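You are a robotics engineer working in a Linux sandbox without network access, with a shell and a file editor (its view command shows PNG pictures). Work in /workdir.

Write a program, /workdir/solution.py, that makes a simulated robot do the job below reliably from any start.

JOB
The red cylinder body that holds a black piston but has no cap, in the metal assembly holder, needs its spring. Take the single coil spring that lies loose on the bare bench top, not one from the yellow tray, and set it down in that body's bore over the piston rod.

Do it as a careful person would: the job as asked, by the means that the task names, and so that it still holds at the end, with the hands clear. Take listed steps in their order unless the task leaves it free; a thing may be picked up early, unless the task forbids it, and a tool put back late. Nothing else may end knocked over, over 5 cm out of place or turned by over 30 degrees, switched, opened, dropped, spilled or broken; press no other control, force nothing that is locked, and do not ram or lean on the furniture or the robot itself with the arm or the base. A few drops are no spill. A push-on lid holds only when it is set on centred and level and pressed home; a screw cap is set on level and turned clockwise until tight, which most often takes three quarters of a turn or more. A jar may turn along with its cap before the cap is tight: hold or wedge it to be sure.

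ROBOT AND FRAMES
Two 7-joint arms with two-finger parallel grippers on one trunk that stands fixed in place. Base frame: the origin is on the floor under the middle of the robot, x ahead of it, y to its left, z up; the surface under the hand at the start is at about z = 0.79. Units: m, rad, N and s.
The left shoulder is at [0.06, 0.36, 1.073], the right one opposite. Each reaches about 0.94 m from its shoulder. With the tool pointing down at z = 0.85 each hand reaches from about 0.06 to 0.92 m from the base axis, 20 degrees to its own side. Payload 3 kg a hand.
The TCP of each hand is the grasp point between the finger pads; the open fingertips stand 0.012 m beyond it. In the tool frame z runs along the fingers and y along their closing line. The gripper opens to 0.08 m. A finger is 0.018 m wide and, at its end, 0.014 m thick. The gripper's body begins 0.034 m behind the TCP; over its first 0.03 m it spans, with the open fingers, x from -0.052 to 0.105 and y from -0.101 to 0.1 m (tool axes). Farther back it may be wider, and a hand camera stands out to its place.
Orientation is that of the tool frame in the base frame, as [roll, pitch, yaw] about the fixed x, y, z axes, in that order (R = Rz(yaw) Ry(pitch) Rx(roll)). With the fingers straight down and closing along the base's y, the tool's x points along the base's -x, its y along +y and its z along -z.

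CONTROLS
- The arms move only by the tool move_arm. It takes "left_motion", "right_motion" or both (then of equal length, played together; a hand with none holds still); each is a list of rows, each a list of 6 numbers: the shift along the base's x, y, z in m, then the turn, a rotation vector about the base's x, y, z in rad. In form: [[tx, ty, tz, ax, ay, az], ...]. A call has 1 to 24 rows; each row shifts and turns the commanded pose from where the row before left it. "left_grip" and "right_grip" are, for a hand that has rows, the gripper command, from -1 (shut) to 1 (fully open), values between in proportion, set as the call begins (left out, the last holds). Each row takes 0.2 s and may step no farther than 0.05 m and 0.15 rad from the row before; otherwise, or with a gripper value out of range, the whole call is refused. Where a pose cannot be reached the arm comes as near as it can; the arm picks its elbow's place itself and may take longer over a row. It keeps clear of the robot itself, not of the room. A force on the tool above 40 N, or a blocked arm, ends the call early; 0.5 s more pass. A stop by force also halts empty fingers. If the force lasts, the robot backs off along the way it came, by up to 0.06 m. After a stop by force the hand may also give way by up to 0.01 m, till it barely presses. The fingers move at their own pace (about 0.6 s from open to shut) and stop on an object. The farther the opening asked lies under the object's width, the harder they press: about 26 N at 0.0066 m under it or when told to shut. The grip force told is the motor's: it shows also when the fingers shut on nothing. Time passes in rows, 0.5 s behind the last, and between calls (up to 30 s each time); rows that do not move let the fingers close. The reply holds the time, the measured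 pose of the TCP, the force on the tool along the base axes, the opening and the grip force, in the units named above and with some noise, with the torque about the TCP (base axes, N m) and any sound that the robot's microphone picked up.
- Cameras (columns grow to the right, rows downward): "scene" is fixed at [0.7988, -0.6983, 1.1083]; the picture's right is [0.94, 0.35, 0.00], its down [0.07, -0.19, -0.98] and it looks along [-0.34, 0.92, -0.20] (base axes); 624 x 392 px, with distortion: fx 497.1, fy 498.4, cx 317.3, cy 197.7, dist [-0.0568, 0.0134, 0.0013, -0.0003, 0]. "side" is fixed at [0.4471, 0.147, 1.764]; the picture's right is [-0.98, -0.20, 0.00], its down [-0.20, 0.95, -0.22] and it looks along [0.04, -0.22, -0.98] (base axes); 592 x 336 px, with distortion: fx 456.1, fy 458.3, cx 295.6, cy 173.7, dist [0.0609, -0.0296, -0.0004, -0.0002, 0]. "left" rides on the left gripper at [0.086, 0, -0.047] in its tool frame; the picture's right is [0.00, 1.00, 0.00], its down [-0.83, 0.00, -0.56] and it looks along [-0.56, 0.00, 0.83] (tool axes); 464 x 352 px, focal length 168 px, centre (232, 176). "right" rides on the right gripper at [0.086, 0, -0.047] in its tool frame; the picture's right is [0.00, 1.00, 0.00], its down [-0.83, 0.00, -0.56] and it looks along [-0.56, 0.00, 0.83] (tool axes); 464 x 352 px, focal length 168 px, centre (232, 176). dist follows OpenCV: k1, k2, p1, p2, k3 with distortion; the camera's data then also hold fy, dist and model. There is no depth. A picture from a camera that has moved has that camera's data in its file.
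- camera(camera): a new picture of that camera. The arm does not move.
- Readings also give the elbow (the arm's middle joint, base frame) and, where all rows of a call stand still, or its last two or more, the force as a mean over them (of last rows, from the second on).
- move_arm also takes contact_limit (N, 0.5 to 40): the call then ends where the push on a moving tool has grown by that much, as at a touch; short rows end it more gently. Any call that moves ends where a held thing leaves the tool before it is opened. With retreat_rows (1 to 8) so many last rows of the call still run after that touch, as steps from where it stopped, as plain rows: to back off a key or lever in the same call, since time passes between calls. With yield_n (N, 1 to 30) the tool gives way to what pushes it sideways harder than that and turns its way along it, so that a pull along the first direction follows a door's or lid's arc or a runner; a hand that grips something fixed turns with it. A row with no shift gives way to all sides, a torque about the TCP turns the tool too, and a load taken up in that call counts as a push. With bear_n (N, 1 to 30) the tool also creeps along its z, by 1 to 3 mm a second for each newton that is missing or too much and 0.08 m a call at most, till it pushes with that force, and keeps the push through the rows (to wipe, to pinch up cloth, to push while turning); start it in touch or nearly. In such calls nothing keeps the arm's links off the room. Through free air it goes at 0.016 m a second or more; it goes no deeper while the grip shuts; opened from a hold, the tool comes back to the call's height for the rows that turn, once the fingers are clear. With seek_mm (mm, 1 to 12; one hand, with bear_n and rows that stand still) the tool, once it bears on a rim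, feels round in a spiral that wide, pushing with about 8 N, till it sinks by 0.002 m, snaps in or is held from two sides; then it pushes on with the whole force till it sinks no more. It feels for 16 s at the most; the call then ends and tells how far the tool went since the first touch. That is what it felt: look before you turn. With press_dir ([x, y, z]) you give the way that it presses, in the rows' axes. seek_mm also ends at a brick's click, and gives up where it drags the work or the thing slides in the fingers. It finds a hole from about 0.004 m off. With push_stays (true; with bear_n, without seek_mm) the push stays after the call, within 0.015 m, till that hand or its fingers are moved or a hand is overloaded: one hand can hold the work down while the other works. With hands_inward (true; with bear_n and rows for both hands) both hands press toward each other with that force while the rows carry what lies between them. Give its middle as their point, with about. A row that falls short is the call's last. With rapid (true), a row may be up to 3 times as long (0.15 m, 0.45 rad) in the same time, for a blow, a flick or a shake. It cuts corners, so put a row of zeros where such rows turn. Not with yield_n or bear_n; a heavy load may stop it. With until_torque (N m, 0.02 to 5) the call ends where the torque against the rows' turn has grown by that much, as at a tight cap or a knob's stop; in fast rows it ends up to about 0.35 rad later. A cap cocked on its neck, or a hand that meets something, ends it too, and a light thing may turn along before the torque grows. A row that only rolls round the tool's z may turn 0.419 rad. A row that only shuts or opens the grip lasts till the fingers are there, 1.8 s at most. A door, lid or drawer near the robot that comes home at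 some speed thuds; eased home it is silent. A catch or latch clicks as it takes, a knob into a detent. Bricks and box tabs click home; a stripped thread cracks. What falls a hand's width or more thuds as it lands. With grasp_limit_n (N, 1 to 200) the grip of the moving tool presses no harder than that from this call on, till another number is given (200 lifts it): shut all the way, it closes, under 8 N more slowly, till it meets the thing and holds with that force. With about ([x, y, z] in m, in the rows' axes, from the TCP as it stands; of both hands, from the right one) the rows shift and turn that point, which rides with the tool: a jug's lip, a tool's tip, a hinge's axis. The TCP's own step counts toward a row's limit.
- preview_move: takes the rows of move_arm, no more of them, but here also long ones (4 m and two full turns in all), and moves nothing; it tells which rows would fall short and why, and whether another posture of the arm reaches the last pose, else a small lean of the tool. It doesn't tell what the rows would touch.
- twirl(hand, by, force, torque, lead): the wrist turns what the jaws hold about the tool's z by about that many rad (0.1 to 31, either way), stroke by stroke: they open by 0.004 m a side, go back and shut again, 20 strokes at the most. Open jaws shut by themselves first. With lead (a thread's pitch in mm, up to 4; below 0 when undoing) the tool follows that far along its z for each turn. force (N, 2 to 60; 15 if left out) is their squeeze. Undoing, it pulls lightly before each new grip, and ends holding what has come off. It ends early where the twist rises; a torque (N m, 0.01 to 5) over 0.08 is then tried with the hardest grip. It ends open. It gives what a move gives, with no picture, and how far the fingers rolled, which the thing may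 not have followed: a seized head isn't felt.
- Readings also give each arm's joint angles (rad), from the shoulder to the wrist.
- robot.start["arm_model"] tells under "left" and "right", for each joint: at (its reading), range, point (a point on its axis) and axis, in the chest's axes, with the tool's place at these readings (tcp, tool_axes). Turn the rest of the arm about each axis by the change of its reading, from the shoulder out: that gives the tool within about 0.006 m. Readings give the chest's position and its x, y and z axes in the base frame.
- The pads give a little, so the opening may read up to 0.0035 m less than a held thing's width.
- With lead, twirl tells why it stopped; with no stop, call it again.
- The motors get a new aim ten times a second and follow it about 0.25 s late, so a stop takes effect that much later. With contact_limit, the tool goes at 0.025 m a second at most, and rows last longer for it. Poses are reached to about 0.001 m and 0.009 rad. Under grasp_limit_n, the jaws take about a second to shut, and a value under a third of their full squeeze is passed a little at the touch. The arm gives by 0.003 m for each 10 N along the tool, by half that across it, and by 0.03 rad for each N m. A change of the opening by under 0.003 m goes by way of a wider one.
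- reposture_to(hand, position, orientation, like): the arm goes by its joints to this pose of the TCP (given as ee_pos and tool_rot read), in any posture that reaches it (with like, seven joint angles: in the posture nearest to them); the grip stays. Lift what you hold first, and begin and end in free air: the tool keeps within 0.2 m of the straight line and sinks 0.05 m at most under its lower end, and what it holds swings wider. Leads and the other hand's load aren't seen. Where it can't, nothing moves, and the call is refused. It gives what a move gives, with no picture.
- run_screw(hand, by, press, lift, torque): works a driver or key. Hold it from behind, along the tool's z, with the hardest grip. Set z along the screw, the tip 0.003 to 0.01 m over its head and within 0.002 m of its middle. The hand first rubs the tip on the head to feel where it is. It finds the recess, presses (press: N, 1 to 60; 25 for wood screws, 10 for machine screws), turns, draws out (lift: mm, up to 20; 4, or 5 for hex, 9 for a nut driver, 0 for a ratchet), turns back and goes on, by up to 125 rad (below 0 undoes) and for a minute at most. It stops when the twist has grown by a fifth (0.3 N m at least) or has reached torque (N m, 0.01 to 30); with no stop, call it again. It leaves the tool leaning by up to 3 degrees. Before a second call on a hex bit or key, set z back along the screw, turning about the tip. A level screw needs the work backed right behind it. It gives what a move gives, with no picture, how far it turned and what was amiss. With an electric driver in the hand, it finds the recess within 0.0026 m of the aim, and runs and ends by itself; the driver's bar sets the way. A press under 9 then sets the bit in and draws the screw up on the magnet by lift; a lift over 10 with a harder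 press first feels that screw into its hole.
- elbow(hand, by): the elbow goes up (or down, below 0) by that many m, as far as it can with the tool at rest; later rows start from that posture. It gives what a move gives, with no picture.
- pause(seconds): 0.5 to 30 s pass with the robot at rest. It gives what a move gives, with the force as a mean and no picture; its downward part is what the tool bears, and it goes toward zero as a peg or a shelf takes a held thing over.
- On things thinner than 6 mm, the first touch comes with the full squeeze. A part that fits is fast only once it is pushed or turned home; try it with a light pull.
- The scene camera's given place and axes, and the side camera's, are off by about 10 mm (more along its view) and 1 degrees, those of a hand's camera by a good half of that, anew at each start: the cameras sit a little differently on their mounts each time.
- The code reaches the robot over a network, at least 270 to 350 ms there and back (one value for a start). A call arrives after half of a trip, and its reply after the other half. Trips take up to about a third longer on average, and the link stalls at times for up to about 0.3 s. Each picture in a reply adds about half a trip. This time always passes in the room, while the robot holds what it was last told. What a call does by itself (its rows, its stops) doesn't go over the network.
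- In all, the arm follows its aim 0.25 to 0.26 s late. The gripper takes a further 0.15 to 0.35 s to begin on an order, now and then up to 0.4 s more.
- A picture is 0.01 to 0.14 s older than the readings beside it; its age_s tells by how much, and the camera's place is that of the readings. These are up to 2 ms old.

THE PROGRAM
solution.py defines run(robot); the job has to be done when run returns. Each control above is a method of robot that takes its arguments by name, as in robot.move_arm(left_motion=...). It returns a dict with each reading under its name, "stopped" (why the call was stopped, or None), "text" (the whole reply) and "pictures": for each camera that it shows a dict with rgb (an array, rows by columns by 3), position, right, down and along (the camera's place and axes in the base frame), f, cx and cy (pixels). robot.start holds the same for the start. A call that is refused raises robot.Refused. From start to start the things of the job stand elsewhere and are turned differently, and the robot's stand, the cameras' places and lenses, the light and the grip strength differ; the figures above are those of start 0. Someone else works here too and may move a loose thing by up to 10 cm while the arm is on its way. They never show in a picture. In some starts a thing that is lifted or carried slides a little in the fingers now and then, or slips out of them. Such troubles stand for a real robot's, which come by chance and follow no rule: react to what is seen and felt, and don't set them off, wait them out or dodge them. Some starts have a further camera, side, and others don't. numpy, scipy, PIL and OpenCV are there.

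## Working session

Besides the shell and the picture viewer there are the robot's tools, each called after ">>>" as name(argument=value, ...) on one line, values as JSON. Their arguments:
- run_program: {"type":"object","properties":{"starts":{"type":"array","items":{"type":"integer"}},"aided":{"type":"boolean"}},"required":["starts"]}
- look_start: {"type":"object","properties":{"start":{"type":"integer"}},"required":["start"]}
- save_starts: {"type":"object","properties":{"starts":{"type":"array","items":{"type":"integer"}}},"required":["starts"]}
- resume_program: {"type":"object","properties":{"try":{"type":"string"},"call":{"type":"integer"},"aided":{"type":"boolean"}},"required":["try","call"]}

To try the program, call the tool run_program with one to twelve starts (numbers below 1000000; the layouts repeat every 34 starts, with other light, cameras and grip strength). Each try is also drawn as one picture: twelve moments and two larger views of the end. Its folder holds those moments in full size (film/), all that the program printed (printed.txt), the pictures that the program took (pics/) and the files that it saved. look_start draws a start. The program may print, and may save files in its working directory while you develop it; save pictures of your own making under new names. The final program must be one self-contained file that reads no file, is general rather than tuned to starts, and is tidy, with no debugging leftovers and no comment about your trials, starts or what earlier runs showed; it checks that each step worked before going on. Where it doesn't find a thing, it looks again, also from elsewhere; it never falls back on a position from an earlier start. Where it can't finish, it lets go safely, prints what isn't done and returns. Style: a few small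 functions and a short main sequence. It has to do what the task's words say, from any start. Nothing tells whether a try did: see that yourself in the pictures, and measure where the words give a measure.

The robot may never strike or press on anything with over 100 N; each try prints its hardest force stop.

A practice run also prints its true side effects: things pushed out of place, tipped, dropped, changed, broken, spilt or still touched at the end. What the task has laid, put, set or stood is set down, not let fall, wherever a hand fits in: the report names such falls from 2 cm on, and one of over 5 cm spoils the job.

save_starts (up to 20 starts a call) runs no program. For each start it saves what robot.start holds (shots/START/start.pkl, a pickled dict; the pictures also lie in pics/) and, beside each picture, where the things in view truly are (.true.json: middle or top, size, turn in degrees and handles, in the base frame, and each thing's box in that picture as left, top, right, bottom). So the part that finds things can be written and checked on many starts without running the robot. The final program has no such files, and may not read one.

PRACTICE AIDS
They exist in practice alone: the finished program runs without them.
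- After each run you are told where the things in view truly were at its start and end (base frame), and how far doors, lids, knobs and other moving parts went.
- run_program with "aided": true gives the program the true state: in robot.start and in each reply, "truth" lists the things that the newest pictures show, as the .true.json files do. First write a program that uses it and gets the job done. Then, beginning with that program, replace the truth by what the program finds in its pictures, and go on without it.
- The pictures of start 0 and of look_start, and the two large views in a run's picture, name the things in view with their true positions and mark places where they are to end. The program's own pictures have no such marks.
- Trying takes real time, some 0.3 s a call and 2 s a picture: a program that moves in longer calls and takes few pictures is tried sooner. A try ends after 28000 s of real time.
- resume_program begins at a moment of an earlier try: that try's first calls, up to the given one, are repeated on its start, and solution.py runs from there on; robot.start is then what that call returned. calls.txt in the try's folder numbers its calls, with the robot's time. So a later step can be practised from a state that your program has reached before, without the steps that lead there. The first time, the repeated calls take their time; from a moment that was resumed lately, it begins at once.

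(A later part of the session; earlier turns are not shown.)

```bash
cd /workdir && cat sol.py
```

```text
"""Pick the loose coil spring off the bench and set it into the red cylinder body's bore.

The right hand does the whole job and finds everything with its own camera.
Lengths are in metres and angles in radians, in the base frame.
"""
from collections import namedtuple
from contextlib import suppress
from copy import copy

import cv2
import numpy as np
from numpy import radians
from numpy.linalg import norm
from scipy.ndimage import gaussian_filter, map_coordinates, maximum_filter, median_filter
from scipy.optimize import least_squares, minimize
from scipy.spatial.transform import Rotation

MM = 0.001
UP = np.array([0.0, 0.0, 1.0])

# The parts.
SPRING_RADIUS, SPRING_HALF = 8.1 * MM, 8.3 * MM
BORE_WALL_RADIUS, BORE_OVER_BENCH = 10.8 * MM, 49.5 * MM
ROUGH_BENCH = 0.79

# The station, measured from the bench point under the bore.
DUCT_X, CONVEYOR_Y = -0.265, 0.31
BARE_LOW, BARE_HIGH = np.array([-0.541, -0.435]), np.array([DUCT_X, 0.249])
CLEAR_SPOT = np.array([-0.39, 0.0, 0.0])
TRAVEL_HEIGHT, BODY_LOOK_HEIGHT, CLOSE_LOOK_HEIGHT = 0.15, 0.115, 0.045

# The hand. A heading is the tool's x seen from above; a lean lifts its camera side.
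SHOULDER = np.array([0.06, -0.36, 1.073])
LEFT_PARK = np.array([0.35, 0.5, 1.2])
LEAST_HEADING, FORWARD, LEAN = radians(150), radians(360), radians(28)
PICK_HEADINGS = radians(np.arange(210, 431, 5))
SIDEWAYS, LEAN_LOW, LEAN_HIGH = radians(270), radians(-20), radians(42)
AJAR, SHUT = -0.1, -1.0
GRIP_FORCE, TOUCH_FORCE = 20, 3
UPRIGHT_GRIP, LYING_GRIP = 22 * MM, 17 * MM

# Tool places, with heading and lean in degrees, from which the station is first seen.
OVERVIEWS = [((0.55, -0.15, 1.10), 180, 15), ((0.55, -0.12, 1.10), 225, 40), ((0.58, -0.12, 1.08), 270, 10),
             ((0.60, -0.12, 1.08), 315, 40), ((0.62, -0.10, 1.06), 360, 10), ((0.50, -0.08, 1.06), 360, 28),
             ((0.67, -0.08, 1.04), 360, 28)]
MORE_OVERVIEWS = [((0.62, 0.05, 1.12), 360, 35), ((0.65, -0.25, 1.14), 340, 25), ((0.60, -0.10, 1.16), 300, 35)]
# Camera places and tool heights in the station's measures, with heading and lean, for searching the bench.
BENCH_VIEWS = [((-0.37, -0.06, 0.22), 360, 10), ((-0.36, -0.02, 0.21), 360, 12),
               ((-0.31, -0.22, 0.17), 180, 28), ((-0.31, 0.08, 0.17), 180, 28)]
# Steps along and across the heading, in mm, with which the spring feels for the bore.
FEELERS = [(0, 0), (1.6, 0), (-1.6, 0), (0, 1.6), (0, -1.6), (3.2, 0), (-3.2, 0),
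           (2, 2), (-2, 2), (2, -2), (-2, -2), (4.8, 0), (-4.8, 0)]

Spring = namedtuple("Spring", "centre axis")  # axis: the heading of a lying spring, None if it stands


class Setback(Exception):
    """A step did not work; the job can be taken up again."""


class Unfinished(Exception):
    """The job cannot be finished."""


# ---------------------------------------------------------------- geometry

def ahead(angle):
    """Level unit vector(s) at this angle from the base's x."""
    return np.stack([np.cos(angle), np.sin(angle), np.zeros_like(angle)], -1)


def bearing(point):
    """The heading that points away from the shoulder at this place."""
    return FORWARD + np.arctan2(point[1] - SHOULDER[1], point[0] - SHOULDER[0])


def attitude(heading, lean):
    """The tool's axes, as columns."""
    x = np.cos(lean) * ahead(heading) + np.sin(lean) * UP
    z = np.sin(lean) * ahead(heading) - np.cos(lean) * UP
    return np.column_stack([x, np.cross(z, x), z])


def at_height(point, z):
    return np.array([point[0], point[1], z])


def grid(centre, half_x, half_y, step):
    """Level grid of points round a centre."""
    x, y = np.meshgrid(np.arange(-half_x, half_x + step / 2, step),
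                       np.arange(-half_y, half_y + step / 2, step), indexing="ij")
    return centre + np.stack([x, y, 0 * x], -1)


def best_place(score, trials):
    """The point with the highest score, refined from the best of the trial points."""
    trials = np.reshape(trials, (-1, 3))
    start = trials[score(trials).argmax()]
    free = np.eye(3)[np.ptp(trials, axis=0) > 0]
    simplex = np.vstack([np.zeros(len(free)), np.eye(len(free))]) * 0.5 * MM
    found = minimize(lambda step: -score(start + step @ free), simplex[0], method="Nelder-Mead",
                     options=dict(initial_simplex=simplex, xatol=0.02 * MM, fatol=1e-3))
    return start + found.x @ free


# ---------------------------------------------------------------- the camera

class View:
    """A picture of the hand camera, with the poses of the camera and the tool."""

    def __init__(self, picture, tcp, tool):
        self.place = np.array(picture["position"])
        self.axes = np.column_stack([picture["right"], picture["down"], picture["along"]])
        self.lens = np.array([[picture["f"], 0, picture["cx"] - 0.5],
                              [0, picture["f"], picture["cy"] - 0.5], [0, 0, 1]])
        self.tcp, self.tool = tcp, tool
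        self.rgb = np.asarray(picture["rgb"], np.float32)
        self.grey = np.log(self.rgb.mean(2) + 12)

    def corrected(self, mount):
        bias, shift, turn = mount
        self.place = self.place - bias + self.axes @ shift
        self.axes = self.axes @ Rotation.from_rotvec(turn).as_matrix()
        return self

    def pixels(self, points):
        seen = (points - self.place) @ self.axes @ self.lens.T
        return seen[..., :2] / np.maximum(seen[..., 2:], 1e-6)

    def finger_row(self):
        return self.pixels(self.tcp + self.tool @ [0.013, 0, 0.016])[1]

    def shows(self, points):
        """Which points lie in the picture, above the fingers."""
        column, row = np.moveaxis(self.pixels(points), -1, 0)
        return (column > 3) & (column < self.rgb.shape[1] - 4) & (row > 3) & (row < self.finger_row())

    def sample(self, image, points):
        return map_coordinates(image, np.moveaxis(self.pixels(points)[..., ::-1], -1, 0), order=1, mode="nearest")

    def rings(self, image, centres, radii):
        """The image along level circles round the centres: [radius, ..., angle]."""
        spokes = ahead(np.linspace(0, 2 * np.pi, 48, endpoint=False))
        return np.array([self.sample(image, centres[..., None, :] + radius * spokes) for radius in radii])


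def matched_rays(first, second):
    """Rays, in each camera's own axes, to spots of the station that both views show."""
    def from_level(view):
        return view.lens @ view.axes.T @ np.c_[np.eye(3)[:, :2], (ROUGH_BENCH + 0.02) * UP - view.place]

    def warped(image):
        return cv2.warpPerspective(image, across, image.shape[::-1], flags=cv2.INTER_CUBIC | cv2.WARP_INVERSE_MAP)

    def detail(grey):
        band = gaussian_filter(grey, 0.7) - gaussian_filter(grey, 6)
        return np.clip(128 + 40 * band / (np.sqrt(gaussian_filter(band ** 2, 8)) + 4), 0, 255).astype(np.uint8)

    across = from_level(second) @ np.linalg.inv(from_level(first))
    free = np.zeros(first.grey.shape, np.uint8)
    free[8:int(first.finger_row()) - 12, 8:-8] = 255
    one, two = first.rgb.mean(2), warped(second.rgb.mean(2))
    here = cv2.goodFeaturesToTrack(one, 400, 0.01, 5, mask=free * (warped(free) > 250))
    if here is None:
        return np.zeros((2, 0, 3))
    one, two, flow = detail(one), detail(two), dict(winSize=(11, 11), maxLevel=2)
    there, found, error = cv2.calcOpticalFlowPyrLK(one, two, here, None, **flow)
    back, found_back, _ = cv2.calcOpticalFlowPyrLK(two, one, there, None, **flow)
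    good = ((found & found_back) > 0) & (error < 14) & (norm(back - here, axis=2) < 0.3)
    pixels = np.array([here[good], cv2.perspectiveTransform(there, across)[good]])
    return np.insert(pixels, 2, 1, axis=2) @ np.linalg.inv(first.lens).T


def fit_mount(views):
    """How the camera truly sits on the hand, from the rays that must meet; None if they do not."""
    pairs = [(one, two, *matched_rays(one, two)) for k, one in enumerate(views) for two in views[k + 1:k + 4]]

    def misses(x):
        turn, pixels = Rotation.from_rotvec(x[3:]).as_matrix(), []
        for one, two, a, b in pairs:
            a, b = a @ (one.axes @ turn).T, b @ (two.axes @ turn).T
            base = two.place - one.place + (two.axes - one.axes) @ x[:3]
            slopes = np.c_[np.cross(base, b) @ one.axes[:, :2], np.cross(base, a) @ two.axes[:, :2]]
            pixels.append(one.lens[0, 0] * (a * np.cross(base, b)).sum(1) / norm(slopes, axis=1))
        return np.concatenate(pixels)

    x = np.zeros(6)
    if len(misses(x)) < 200:
        return None
    for scale in (2, 0.25):
        x = least_squares(misses, x, loss="cauchy", f_scale=scale, x_scale=MM).x
    bias = np.linalg.lstsq(np.vstack([np.c_[np.eye(3), view.tool] for view in views]),
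                           np.concatenate([view.place - view.tcp for view in views]), rcond=None)[0][:3]
    return (bias, x[:3], x[3:]) if np.median(abs(misses(x))) < 0.5 else None


# ---------------------------------------------------------------- seeing the body

def spot_body(views):
    """Rough place of the low red ring with a black middle, or None."""
    points = grid(np.array([0.75, 0, ROUGH_BENCH + BORE_OVER_BENCH]), 0.3, 0.5, 2 * MM)
    radius = norm(grid(0 * UP, 0.034, 0.034, 2 * MM), axis=-1) / MM
    middle, rim, outside = (zone / zone.sum() for zone in (radius < 4.5, abs(radius - 15) < 3, abs(radius - 31) < 3))
    total = count = 0
    for view in views:
        redness = np.clip(2.5 * (view.rgb[..., 0] - view.rgb[..., 1:].max(2)) / (view.rgb[..., 0] + 30), 0, 1)
        brightness = view.rgb.max(2) / np.percentile(view.rgb, 90)
        ring = (cv2.filter2D(view.sample(redness, points), -1, rim - outside)
                - cv2.filter2D(view.sample(brightness, points), -1, middle))
        total, count = total + ring * view.shows(points), count + view.shows(points)
    score = total / np.maximum(count, 2)
    return points.reshape(-1, 3)[score.argmax()] if score.max() > 0.5 else None


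def fit_bore(views, rough):
    """Middle of the bore's mouth, from the bright top of its wall in close views, or None."""
    reds = [np.log(view.rgb[..., 0] + 12) for view in views]

    def score(centres):
        inner, wall, outer = np.concatenate([view.rings(red, centres, BORE_WALL_RADIUS + np.array([-2, 0, 2]) * MM)
                                             for view, red in zip(views, reds)], -1)
        return np.tanh(4 * (wall - np.maximum(inner, outer))).mean(-1)

    bore = best_place(score, [grid(rough + z * MM * UP, 8 * MM, 8 * MM, MM) for z in range(-8, 9, 2)])
    return bore if score(bore) > 0.3 else None


def steel_seen(view, bore):
    """How much bare steel shows inside the bore and on the red top round it."""
    steel = view.rgb[..., 1] - 0.4 * view.rgb[..., 0]
    scale = view.rings(view.rgb[..., 0], bore + 2.5 * MM * UP, [18.5 * MM]).mean()
    inside = view.rings(steel / scale, bore, np.arange(6, 9.6, 0.5) * MM).max(0)
    round_it = view.rings(steel / scale, bore, np.arange(11.5, 16.1, 0.5) * MM).max(0)
    return np.median(inside), np.percentile(round_it, 90)


# ---------------------------------------------------------------- seeing the spring

def coil_places(view, origin, points, least):
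    """Grid points on the bare bench where a spring-sized patch of curved or slanted wire shows, best first.

    The mixed derivative is blind to the bench's shading and to the station's straight edges and seams.
    """
    step = norm(points[0, 1] - points[0, 0])
    plan, blur = view.sample(view.grey, points), 0.9 * MM / step
    mixed, slope_x, slope_y = (gaussian_filter(plan, blur, order) * blur ** sum(order)
                               for order in ((1, 1), (1, 0), (0, 1)))
    wire = mixed ** 2 / (mixed ** 2 + 0.03 * (slope_x ** 2 + slope_y ** 2) + 0.004 ** 2)
    local = (points - origin)[..., :2]
    bare = ((local > BARE_LOW) & (local < BARE_HIGH)).all(-1) & view.shows(points)
    if not bare.any():
        return []
    disc = norm(grid(0 * UP, 16 * step, 16 * step, step), axis=-1) < 9.5 * MM
    score = cv2.filter2D((wire - np.median(wire[bare])) * bare, -1, disc / disc.sum())
    peaks = (score == maximum_filter(score, round(0.02 / step))) & (score > least)
    NOTE("places", at=points[peaks], score=score[peaks])
    return list(points[peaks][np.argsort(-score[peaks])])


def fit_ring(view, rough):
    """Middle of an upright spring seen from above; its wire may be darker or brighter than the bench."""
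    def score(centres):
        inner, wire, outer, far = view.rings(view.grey, centres, SPRING_RADIUS + np.array([-1, 0, 1, 2]) * 2.6 * MM)
        ridge = np.maximum(wire - np.maximum(inner, outer), np.minimum(inner, outer) - wire)
        return (np.tanh(10 * ridge) + np.tanh(10 * abs(wire - outer)) - np.tanh(10 * abs(outer - far))).mean(-1)

    return best_place(score, grid(rough, 4 * MM, 4 * MM, 0.5 * MM))


def read_spring(view, origin, guess):
    """The spring near a guess, seen from straight above: a ring if it stands, stripes if it lies. Or None."""
    points = grid(guess, 0.045, 0.045, 0.6 * MM)
    near = [place for place in coil_places(view, origin, points, 0.27) if norm(place - guess) < 0.03]
    if not near:
        return None
    ring = fit_ring(view, near[0])
    plan = view.sample(view.grey, points)
    plan -= median_filter(plan, (1, 75))
    fine, radius = abs(gaussian_filter(plan, 0.7) - gaussian_filter(plan, 2.5)), norm(points - ring, axis=-1)
    filled = fine[radius < 5.5 * MM].mean() / fine[abs(radius - SPRING_RADIUS) < 1.5 * MM].mean()
    slope = gaussian_filter(plan, 0.8, (1, 0)) + 1j * gaussian_filter(plan, 0.8, (0, 1))
    stripes = (slope ** 2 / (abs(slope) ** 2 + 0.012 ** 2))[norm(points - near[0], axis=-1) < 10 * MM].mean()
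    NOTE("read", ring=ring, blob=near[0], filled=filled, stripes=abs(stripes))
    if filled / 0.75 + abs(stripes) / 0.14 > 2:
        return Spring(near[0], np.angle(stripes) / 2)
    return Spring(ring, None)


# ---------------------------------------------------------------- the hand

class Hand:
    """The right hand: its readings, its moves and its camera."""

    def __init__(self, robot):
        self.robot = robot
        self.mount, self.camera_seat = np.zeros((3, 3)), None
        self.safe_z = ROUGH_BENCH + TRAVEL_HEIGHT
        self.note(robot.start)

    def note(self, reply):
        self.tcp = np.array(reply["right_ee_pos"])
        self.tool = Rotation.from_euler("xyz", reply["right_tool_rot"]).as_matrix()
        self.heading = (np.arctan2(self.tool[1, 0], self.tool[0, 0]) - LEAST_HEADING) % (2 * np.pi) + LEAST_HEADING
        self.lean = np.arcsin(self.tool[2, 0])
        self.holds = 13 * MM < reply["right_finger_gap"] < 25 * MM

    def play(self, rows, **options):
        """Run rows; False if they were stopped."""
        for first in range(0, len(rows), 24):
            reply = self.robot.move_arm(right_motion=np.asarray(rows[first:first + 24], float).tolist(), **options)
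            self.note(reply)
            if reply["stopped"]:
                return False
        return True

    def move(self, point, heading=None, lean=None, step=0.04, **options):
        """Go straight to a point, and to a heading and lean if given; False if the move was stopped."""
        start = np.array([self.heading, self.lean])
        goal = start if heading is None else np.array([heading, lean])
        count = int(np.ceil(max(1, norm(point - self.tcp) / step, norm(goal - start) / 0.12)))
        tools = [self.tool] + [attitude(*angles) for angles in np.linspace(start, goal, count + 1)[1:]]
        turns = [Rotation.from_matrix(new @ old.T).as_rotvec() for old, new in zip(tools, tools[1:])]
        return self.play([[*(point - self.tcp) / count, *turn] for turn in turns], **options)

    def go(self, point, heading=None, lean=None, **options):
        """Move through free air, and make sure of getting there with what is held."""
        held = self.holds
        arrived = self.move(point, heading, lean, **options) and norm(point - self.tcp) < 0.015
        if held and not self.holds:
            raise Setback("the spring left the fingers")
        if not arrived:
            raise Setback("the hand was stopped on its way")

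    def travel(self, point, heading, lean):
        """Go to a pose by way of the safe height, unless it is close by."""
        far = norm((point - self.tcp)[:2]) > 0.08 or abs(heading - self.heading) + abs(lean - self.lean) > 0.3
        if far and self.tcp[2] < self.safe_z - 0.01:
            self.go(at_height(self.tcp, self.safe_z))
        if far and point[2] < self.safe_z:
            self.go(at_height(point, self.safe_z), heading, lean)
        self.go(point, heading, lean)

    def lower(self, point, tolerance):
        """Sink to a point in short steps, keeping right over it; False at a touch on the way."""
        for steps_left in range(20, 0, -1):
            miss = point - self.tcp
            if miss[2] > -0.7 * MM:
                break
            on_line = norm(miss[:2]) < max(tolerance, -0.1 * miss[2]) or steps_left < 7
            sink = max(miss[2], min(-6 * MM, miss[2] / 2)) if on_line else 0
            if not self.play([[*0.35 * miss[:2], sink / 2, 0, 0, 0]] * 2, contact_limit=TOUCH_FORCE):
                return False
        return True

    def grip(self, opening):
        self.play([[0] * 6], right_grip=opening, grasp_limit_n=GRIP_FORCE)

    def look(self):
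        picture = self.robot.camera(camera="right")["pictures"]["right"]
        return View(picture, self.tcp, self.tool).corrected(self.mount)

    def look_from(self, place, heading, lean):
        """Take a picture with the camera straight over a place and the tool at that place's height."""
        self.travel(at_height(place - attitude(heading, lean) @ self.camera_seat, place[2]), heading, lean)
        return self.look()


# ---------------------------------------------------------------- the job

def park_left(robot):
    step = (LEFT_PARK - robot.start["left_ee_pos"]) / 16
    reply = robot.move_arm(left_motion=[[*step.tolist(), 0, 0, 0]] * 16)
    if norm(LEFT_PARK - reply["left_ee_pos"]) > 0.1:
        raise Unfinished("the left hand could not be taken out of the way")


def find_body(hand):
    """Look round the station, learn the camera's seat on the hand, and find the red body roughly."""
    views = []
    for poses in (OVERVIEWS, MORE_OVERVIEWS, OVERVIEWS[::-1]):
        for point, heading, lean in poses:
            hand.go(np.array(point), radians(heading), radians(lean))
            views.append(hand.look())
        mount = fit_mount(views)
        if mount is None:
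            continue
        fixed = [copy(view).corrected(mount) for view in views]
        body = spot_body(fixed)
        if body is not None:
            hand.mount = mount
            hand.camera_seat = np.mean([(view.place - view.tcp) @ view.tool for view in fixed], 0)
            return body
    raise Unfinished("the red body with the black piston was not found")


def bore_views(hand, bore):
    """Pictures of the body from beyond it, from above and from before it."""
    heading, above = bearing(bore), bore + (BODY_LOOK_HEIGHT - BORE_OVER_BENCH) * UP
    return [hand.look_from(above + shift * ahead(heading), heading, LEAN) for shift in (0.045, 0, -0.045)]


def measure_bore(hand, rough):
    for sideways in (0, 0.01, -0.01):
        bore = fit_bore(bore_views(hand, rough + [0, sideways, 0]), rough)
        if bore is not None:
            return bore
    raise Unfinished("the body's bore could not be made out")


def finger_reach(heading):
    """How far the open fingers stand out from the grasp point toward the cable duct."""
    return 14 * MM * abs(np.cos(heading)) + 32 * MM * abs(np.sin(heading))


def pick_heading(centre, origin, headings=PICK_HEADINGS):
    """Of these headings, the one that the arm reaches well and that keeps the hand off the station."""
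    x, y = (centre - origin)[:2]
    wrist = centre - 0.175 * ahead(headings)
    faults = [0.33 - norm((wrist - SHOULDER)[:, :2], axis=1), 0.2 - wrist[:, 0], 0.1 * (headings - bearing(centre)),
              x + 0.1 * abs(np.sin(headings)) - DUCT_X, 3 * (x + finger_reach(headings) - DUCT_X),
              y + 0.1 * abs(np.cos(headings)) - CONVEYOR_Y]
    return headings[(np.maximum(faults, 0).sum(0) + 0.003 * abs(headings - FORWARD)).argmin()]


def inspect(hand, origin, guess):
    """Look straight down on a place until the spring is seen at rest there, or None."""
    heading, before = pick_heading(guess, origin), None
    for _ in range(6):
        view = hand.look_from(at_height(guess, origin[2] + CLOSE_LOOK_HEIGHT), heading, LEAN)
        spring = read_spring(view, origin, guess)
        if spring is None:
            return None
        if before and (spring.axis is None) == (before.axis is None) and norm(spring.centre - before.centre) < 2 * MM:
            return spring._replace(centre=(spring.centre + before.centre) / 2)
        before = spring if norm((spring.centre - view.place)[:2]) < 6 * MM else None
        guess = spring.centre
    return None


def find_spring(hand, origin):
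    """Search the bare bench from several sides and check each likely place from close by."""
    points = grid(origin + [*(BARE_LOW + BARE_HIGH) / 2, SPRING_HALF], *(BARE_HIGH - BARE_LOW) / 2 + 0.02, MM)
    empty = []
    for place, heading, lean in BENCH_VIEWS * 2:
        view = hand.look_from(origin + place, radians(heading), radians(lean))
        guesses = [guess for guess in coil_places(view, origin, points, 0.18)
                   if all(norm(guess - spot) > 0.012 for spot in empty)]
        spring = inspect(hand, origin, guesses[0]) if guesses else None
        if spring:
            return spring
        empty += guesses[:1]
    return None


def grasp(hand, point, heading, lean):
    """Come down from above with the fingers ajar, and shut them on the spring."""
    hand.travel(point + 0.038 * UP, heading, lean)
    if not hand.lower(point, 1.2 * MM):
        raise Setback("the fingers touched something on the way down to the spring")
    hand.grip(SHUT)
    if not hand.holds:
        raise Setback("the fingers did not catch the spring")


def pick_up(hand, origin, centre, heading, lean, height):
    """Take the spring from the bench; gives the place of its foot in the tool's axes."""
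    shy_of_duct = np.clip(centre[0] + finger_reach(heading) + 2 * MM - origin[0] - DUCT_X, 0, 7 * MM)
    grasp(hand, at_height(centre - [shy_of_duct, 0, 0], origin[2] + height), heading, lean)
    return (at_height(centre, origin[2]) - hand.tcp) @ hand.tool * [1, 0, 1]


def put_down(hand, origin, heading, lean):
    """Set the held spring on the clear middle of the bench and let go."""
    spot = origin + CLEAR_SPOT
    hand.travel(spot + 0.035 * UP, heading, lean)
    hand.move(spot + 0.016 * UP, step=2 * MM, contact_limit=2)
    hand.grip(AJAR)
    hand.go(hand.tcp + 0.04 * UP)


def stand_up(hand, origin, spring):
    """Lay a lying spring out in the clear or, once it is there, tip it onto its end."""
    off_x, off_y = abs(spring.centre - origin - CLEAR_SPOT)[:2]
    if off_x < 0.025 and off_y < 0.05 and abs(np.sin(spring.axis - SIDEWAYS)) < 0.4:
        heading = SIDEWAYS + np.arctan(np.tan(spring.axis - SIDEWAYS))
        pick_up(hand, origin, spring.centre + 4 * MM * ahead(heading), heading, LEAN_LOW, LYING_GRIP)
        put_down(hand, origin, SIDEWAYS, LEAN_HIGH)
    else:
        heading = pick_heading(spring.centre, origin, spring.axis + radians([270, 360, 450]))
        pick_up(hand, origin, spring.centre, heading, LEAN, LYING_GRIP)
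        put_down(hand, origin, SIDEWAYS if abs(np.cos(heading - spring.axis)) > 0.5 else FORWARD, LEAN)


def set_in_bore(hand, bore, foot):
    """Carry the spring over the bore, feel it in and let go."""
    heading = bearing(bore)
    mouth = bore - attitude(heading, LEAN) @ foot
    hand.travel(mouth + 14 * MM * UP, heading, LEAN)
    for along, across in FEELERS:
        aim = mouth + (along * ahead(heading) + across * ahead(heading + np.pi / 2)) * MM
        hand.lower(aim - 3.5 * MM * UP, 0.6 * MM)
        NOTE("feel", step=(along, across), depth=(mouth - hand.tcp) * 1000)
        if not hand.holds:
            raise Setback("the spring left the fingers")
        if hand.tcp[2] < mouth[2] - 1.5 * MM:
            hand.grip(AJAR)
            hand.go(hand.tcp + 0.04 * UP, step=0.01)
            return
        hand.go(hand.tcp + 3 * MM * UP)
    raise Setback("the spring did not go into the bore")


def check_seated(hand, bore):
    """Whether a ring of steel lies in the bore. A spring that is left on top of the body is taken off again."""
    inside, on_top = np.transpose([steel_seen(view, bore) for view in bore_views(hand, bore)])
    NOTE("seated", inside=inside, on_top=on_top)
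    if on_top.max() > 0.12:
        grasp(hand, bore + 20 * MM * UP, bearing(bore), LEAN)
        raise Setback("the spring stayed on top of the body")
    return inside.min() > 0.08


def free_hand(hand, origin):
    """Put down whatever is held, lift the hand clear and open the fingers."""
    if hand.holds:
        with suppress(Setback):
            put_down(hand, origin, SIDEWAYS, LEAN)
    hand.move(at_height(hand.tcp, max(hand.tcp[2], hand.safe_z)))
    if not hand.holds:
        hand.grip(AJAR)


def fit_spring(hand, bore):
    """Bring the spring from the bench into the bore, starting over where a step fails."""
    origin = bore - BORE_OVER_BENCH * UP
    for _ in range(12):
        try:
            spring = find_spring(hand, origin)
            if spring and spring.axis is not None:
                stand_up(hand, origin, spring)
                continue
            if spring:
                foot = pick_up(hand, origin, spring.centre, pick_heading(spring.centre, origin), LEAN, UPRIGHT_GRIP)
                set_in_bore(hand, bore, foot)
            if check_seated(hand, bore):
                return
            if not spring:
                raise Unfinished("the spring is neither on the bare bench nor in the bore")
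        except Setback as setback:
            print("Starting over:", setback)
        finally:
            free_hand(hand, origin)
    raise Unfinished("the spring could not be brought into the bore")


def run(robot):
    hand = Hand(robot)
    try:
        park_left(robot)
        hand.grip(AJAR)
        bore = measure_bore(hand, find_body(hand))
        fit_spring(hand, bore)
        print("Done: the spring sits in the bore, over the piston rod.")
    except (Setback, Unfinished, robot.Refused) as reason:
        print("Not done: the spring is not set in the bore;", reason)
```

```bash
cd /workdir && cat devlog.py rep.py tr.py d2.py dev_place.py mont.py; ls; ls runs
```

```text
import pickle,sys
np.set_printoptions(precision=4,suppress=True,linewidth=200)
LOG=[]
def NOTE(tag,**kw):
    LOG.append(('note',tag,kw))
class Tap:
    def __init__(s,r): s.r=r;s.start=r.start;s.Refused=r.Refused;s.last=r.start
    def __getattr__(s,n):
        def f(**kw):
            r=getattr(s.r,n)(**kw);s.last={**s.last,**r};fr=sys._getframe(1);st=[]
            while fr and fr.f_code.co_name!='run': st.append(fr.f_code.co_name);fr=fr.f_back
            LOG.append((n,'/'.join(st[::-1]),kw,r));return r
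        return f
_run=run;_fm=fit_mount;_fb=fit_bore
def fit_mount(v):
    m=_fm(v);NOTE('mount',m=m);return m
def fit_bore(v,r):
    m=_fb(v,r);NOTE('bore',m=m);return m
def run(robot):
    t=Tap(robot)
    try: _run(t)
    finally: pickle.dump((robot.start,LOG),open('log2.pkl','wb'))
import pickle,sys,glob,numpy as np
np.set_printoptions(precision=2,suppress=True,linewidth=220)
for run in sorted(sum([glob.glob(f'runs/{a}*') for a in sys.argv[1:]],[])):
    st,log=pickle.load(open(run+'/log2.pkl','rb'));o=[];n=0
    for e in log:
        if e[0]=='note':
            k=e[2]
            if e[1]=='bore': b=k['m'];o.append(f"bore {(np.array([(b[0]-.0225+.025)%.05-.025,(b[1]-.005+.025)%.05-.025,b[2]-.8395])*1000).round(1) if b is not None else None}")
            if e[1]=='feel': o.append(f"feel{k['step']}{k['depth'].round(1)}")
            if e[1]=='seated': o.append(f"in{k['inside']} top{k['on_top']}")
            if e[1]=='read': o.append('r%.1f'%(k['filled']/.75+k['stripes']/.14))
            if e[1]=='places': o.append('p'+str(np.sort(k['score'])[::-1][:2]))
        else:
            n+=1;r=e[3]
            if r['stopped']: o.append(f"<{n} {e[1].split('/')[1]} {r['stopped'].split(':')[1][1:30]} {np.round(r['right_ee_pos'],3).tolist()}>")
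    print(run[5:],' '.join(o))
import pickle,sys,numpy as np
from scipy.spatial.transform import Rotation as Ro
np.set_printoptions(precision=3,suppress=True,linewidth=200)
def trace(run,a=0,b=999):
    st,log=pickle.load(open(run+'/log2.pkl','rb'));n=0
    for e in log:
        if e[0]=='note':
            if a<=n<=b: print('     *',e[1],{k:np.round(v,3).tolist() if v is not None else None for k,v in e[2].items()})
            continue
        n+=1
        if not a<=n<=b: continue
        r=e[3];w=e[1].replace('fit_spring/','').replace('/go/move/play','').replace('/play','')
        if e[0]=='camera':
            print(n,'cam',[(t['centre'],t['tilt']) for t in r.get('truth',[]) if t['name']=='coil spring']);continue
        R=Ro.from_euler('xyz',r['right_tool_rot']).as_matrix()
        print(n,r['clock'],w,np.array(r['right_ee_pos']).round(4).tolist(),round(np.degrees(np.arctan2(R[1,0],R[0,0]))),round(np.degrees(np.arcsin(R[2,0]))),r['right_finger_gap'],(r['stopped'] or '')[:75],r['right_ft_force'] if r['stopped'] else '')
if __name__=='__main__': trace(sys.argv[1],*map(int,sys.argv[2:]))
import pickle,glob,importlib,numpy as np,cv2
from scipy.spatial.transform import Rotation as Ro
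import sol
sol.NOTE=lambda *a,**k:None
from mont import mont
np.set_printoptions(precision=2,suppress=True,linewidth=200)
def load(run):
    st,log=pickle.load(open(run+'/log2.pkl','rb'));L=st;V={};n=0
    m=[e[2]['m'] for e in log if e[0]=='note' and e[1]=='mount'][-1];bore=[e[2]['m'] for e in log if e[0]=='note' and e[1]=='bore'][-1]
    for e in log:
        if e[0]=='note': continue
        n+=1;r=e[3]
        if e[0]!='camera': L=r;continue
        v=sol.View(r['pictures']['right'],np.array(L['right_ee_pos']),Ro.from_euler('xyz',L['right_tool_rot']).as_matrix()).corrected(m)
        t=[t for t in r.get('truth',[]) if t['name']=='coil spring'];v.t=t[0] if t else None;v.spring=np.array(t[0]['centre']) if t else None;v.where=e[1];v.name=f'{run[5:]}#{n}';v.origin=bore-sol.BORE_OVER_BENCH*sol.UP;V[n]=v
    return V,bore
def bgr(v): return v.rgb[...,::-1].astype(np.uint8).copy()


def truth_spring(hand):
    hand.look()
    t=[t for t in hand.robot.last['truth'] if t['name']=='coil spring'][0]
    return np.array(t['centre'])
def fit_spring(hand,bore):
    o=bore-BORE_OVER_BENCH*UP;H=o[2]+TRAVEL_HEIGHT;rs=np.random.RandomState(int(abs(hand.mount[1][2])*1e6)%1000)
    def survey(k=0):
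        p,h,l=BENCH_VIEWS[k];hand.look_from(o+p,radians(h),radians(l),H)
    def top(c,h): hand.look_from(at_height(c+[*rs.randn(2)*.002,0],o[2]+CLOSE_LOOK_HEIGHT),h,LEAN,H)
    def put(xy,h,g,lean=LEAN):
        p=o+[*xy,0];hand.travel(p+HOVER_HEIGHT*UP,h,lean,H);hand.lower(p+g*UP,.0015);hand.grip(AJAR);hand.go(p+HOVER_HEIGHT*UP)
    HS=radians(np.arange(210,431,5))
    survey()
    for y in (-.088,-.06,.24): top(o+[-.272,y,0],FORWARD)
    survey();c=truth_spring(hand)
    for k in range(2):
        top(c,pick_heading(c,o,HS));hand.play([[0]*6]*8);hand.go(hand.tcp+.08*UP);c=truth_spring(hand)
    pick_up(hand,o,c+[.005,0,0],FORWARD if c[0]-o[0]>-.33 else pick_heading(c,o,HS),LEAN,UPRIGHT_GRIP)
    for xy in ((-.281,-.1),(-.286,.05),(-.53,.1)):
        h=pick_heading(o+[*xy,0],o,HS);put(xy,h,UPRIGHT_GRIP);c=truth_spring(hand);hand.grip(OPEN);top(c,h);survey();survey(1)
        pick_up(hand,o,c,h,LEAN,UPRIGHT_GRIP)
    put(CLEAR_SPOT[:2],SIDEWAYS,UPRIGHT_GRIP);c=truth_spring(hand)
    pick_up(hand,o,c,SIDEWAYS,LEAN_HIGH,.018);put(CLEAR_SPOT[:2],SIDEWAYS,.0175,LEAN_LOW);hand.travel(o+CLEAR_SPOT+.08*UP,FORWARD,LEAN,H);c=truth_spring(hand)
    pick_up(hand,o,c+[.005,0,0],FORWARD,LEAN,LYING_GRIP)
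    for xy,h in (((-.281,-.08),360),((-.292,.1),345),((-.4,0),310),((-.53,.0),300)):
        h=radians(h);put(xy,h,LYING_GRIP);c=truth_spring(hand);hand.grip(OPEN);top(c,pick_heading(c,o,HS));top(c,pick_heading(c,o,HS));survey()
        c=truth_spring(hand);pick_up(hand,o,c,h,LEAN,LYING_GRIP)
    put(CLEAR_SPOT[:2],FORWARD,LYING_GRIP);c=truth_spring(hand)
    pick_up(hand,o,c+.005*ahead(SIDEWAYS),SIDEWAYS,LEAN,LYING_GRIP)
    put((-.281,-.15),FORWARD,LYING_GRIP);c=truth_spring(hand);hand.grip(OPEN);top(c,FORWARD);top(c,FORWARD);survey();survey(2)
import sys,cv2,numpy as np
def mont(files,out,cols=3,scale=1,labels=None):
    ims=[cv2.imread(f) if isinstance(f,str) else f for f in files]
    ims=[cv2.resize(i,None,fx=scale,fy=scale,interpolation=cv2.INTER_CUBIC) for i in ims]
    h=max(i.shape[0] for i in ims);w=max(i.shape[1] for i in ims)
    R=(len(ims)+cols-1)//cols
    M=np.zeros((R*h,cols*w,3),np.uint8)
    for k,i in enumerate(ims):
        i=i.copy()
        if labels: cv2.putText(i,str(labels[k]),(3,14),0,0.5,(0,255,255),1)
        M[k//cols*h:k//cols*h+i.shape[0],k%cols*w:k%cols*w+i.shape[1]]=i
    cv2.imwrite(out,M)
import pickle
def views(run,cam='right'):
    st,log=pickle.load(open(run+'/log.pkl','rb'));V={}
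    for tag,r in log:
        if cam in r['pictures']: V[tag]=r['pictures'][cam]
    return V
def crop(p,x,y,w=50): return np.ascontiguousarray(p['rgb'][y-w:y+w,x-w:x+w,::-1])
an1.py
an2.py
an3.py
an4.py
an5.py
an6.py
base.py
cal.pkl
camtab.py
d2.py
data.py
dev_place.py
devlog.py
ds.py
ex1.py
ex2.py
ex3.py
ex4.py
ex5.py
ex6.py
kin.py
mkcal.py
mont.py
ortho.py
pics
rep.py
runs
shots
sol.py
solution.py
start0
t1.py
t10.py
t11.py
t12.py
t13.py
t14.py
t15.py
t16.py
t17.py
t2.py
t3.py
t4.py
t5.py
t6.py
t7.py
t8.py
t9.py
tab.py
tr.py
tv.py
v
vis.py
003_start5
004_start5
005_start0
005_start5
006_start11
006_start17
006_start2
006_start20
006_start21
006_start25
006_start27
006_start3
006_start30
006_start31
007_start2
007_start31
008_start21
008_start25
008_start3
009_start0
009_start21
010_start11
010_start21
010_start25
010_start3
011_start1
011_start2
011_start31
011_start4
011_start6
011_start7
```

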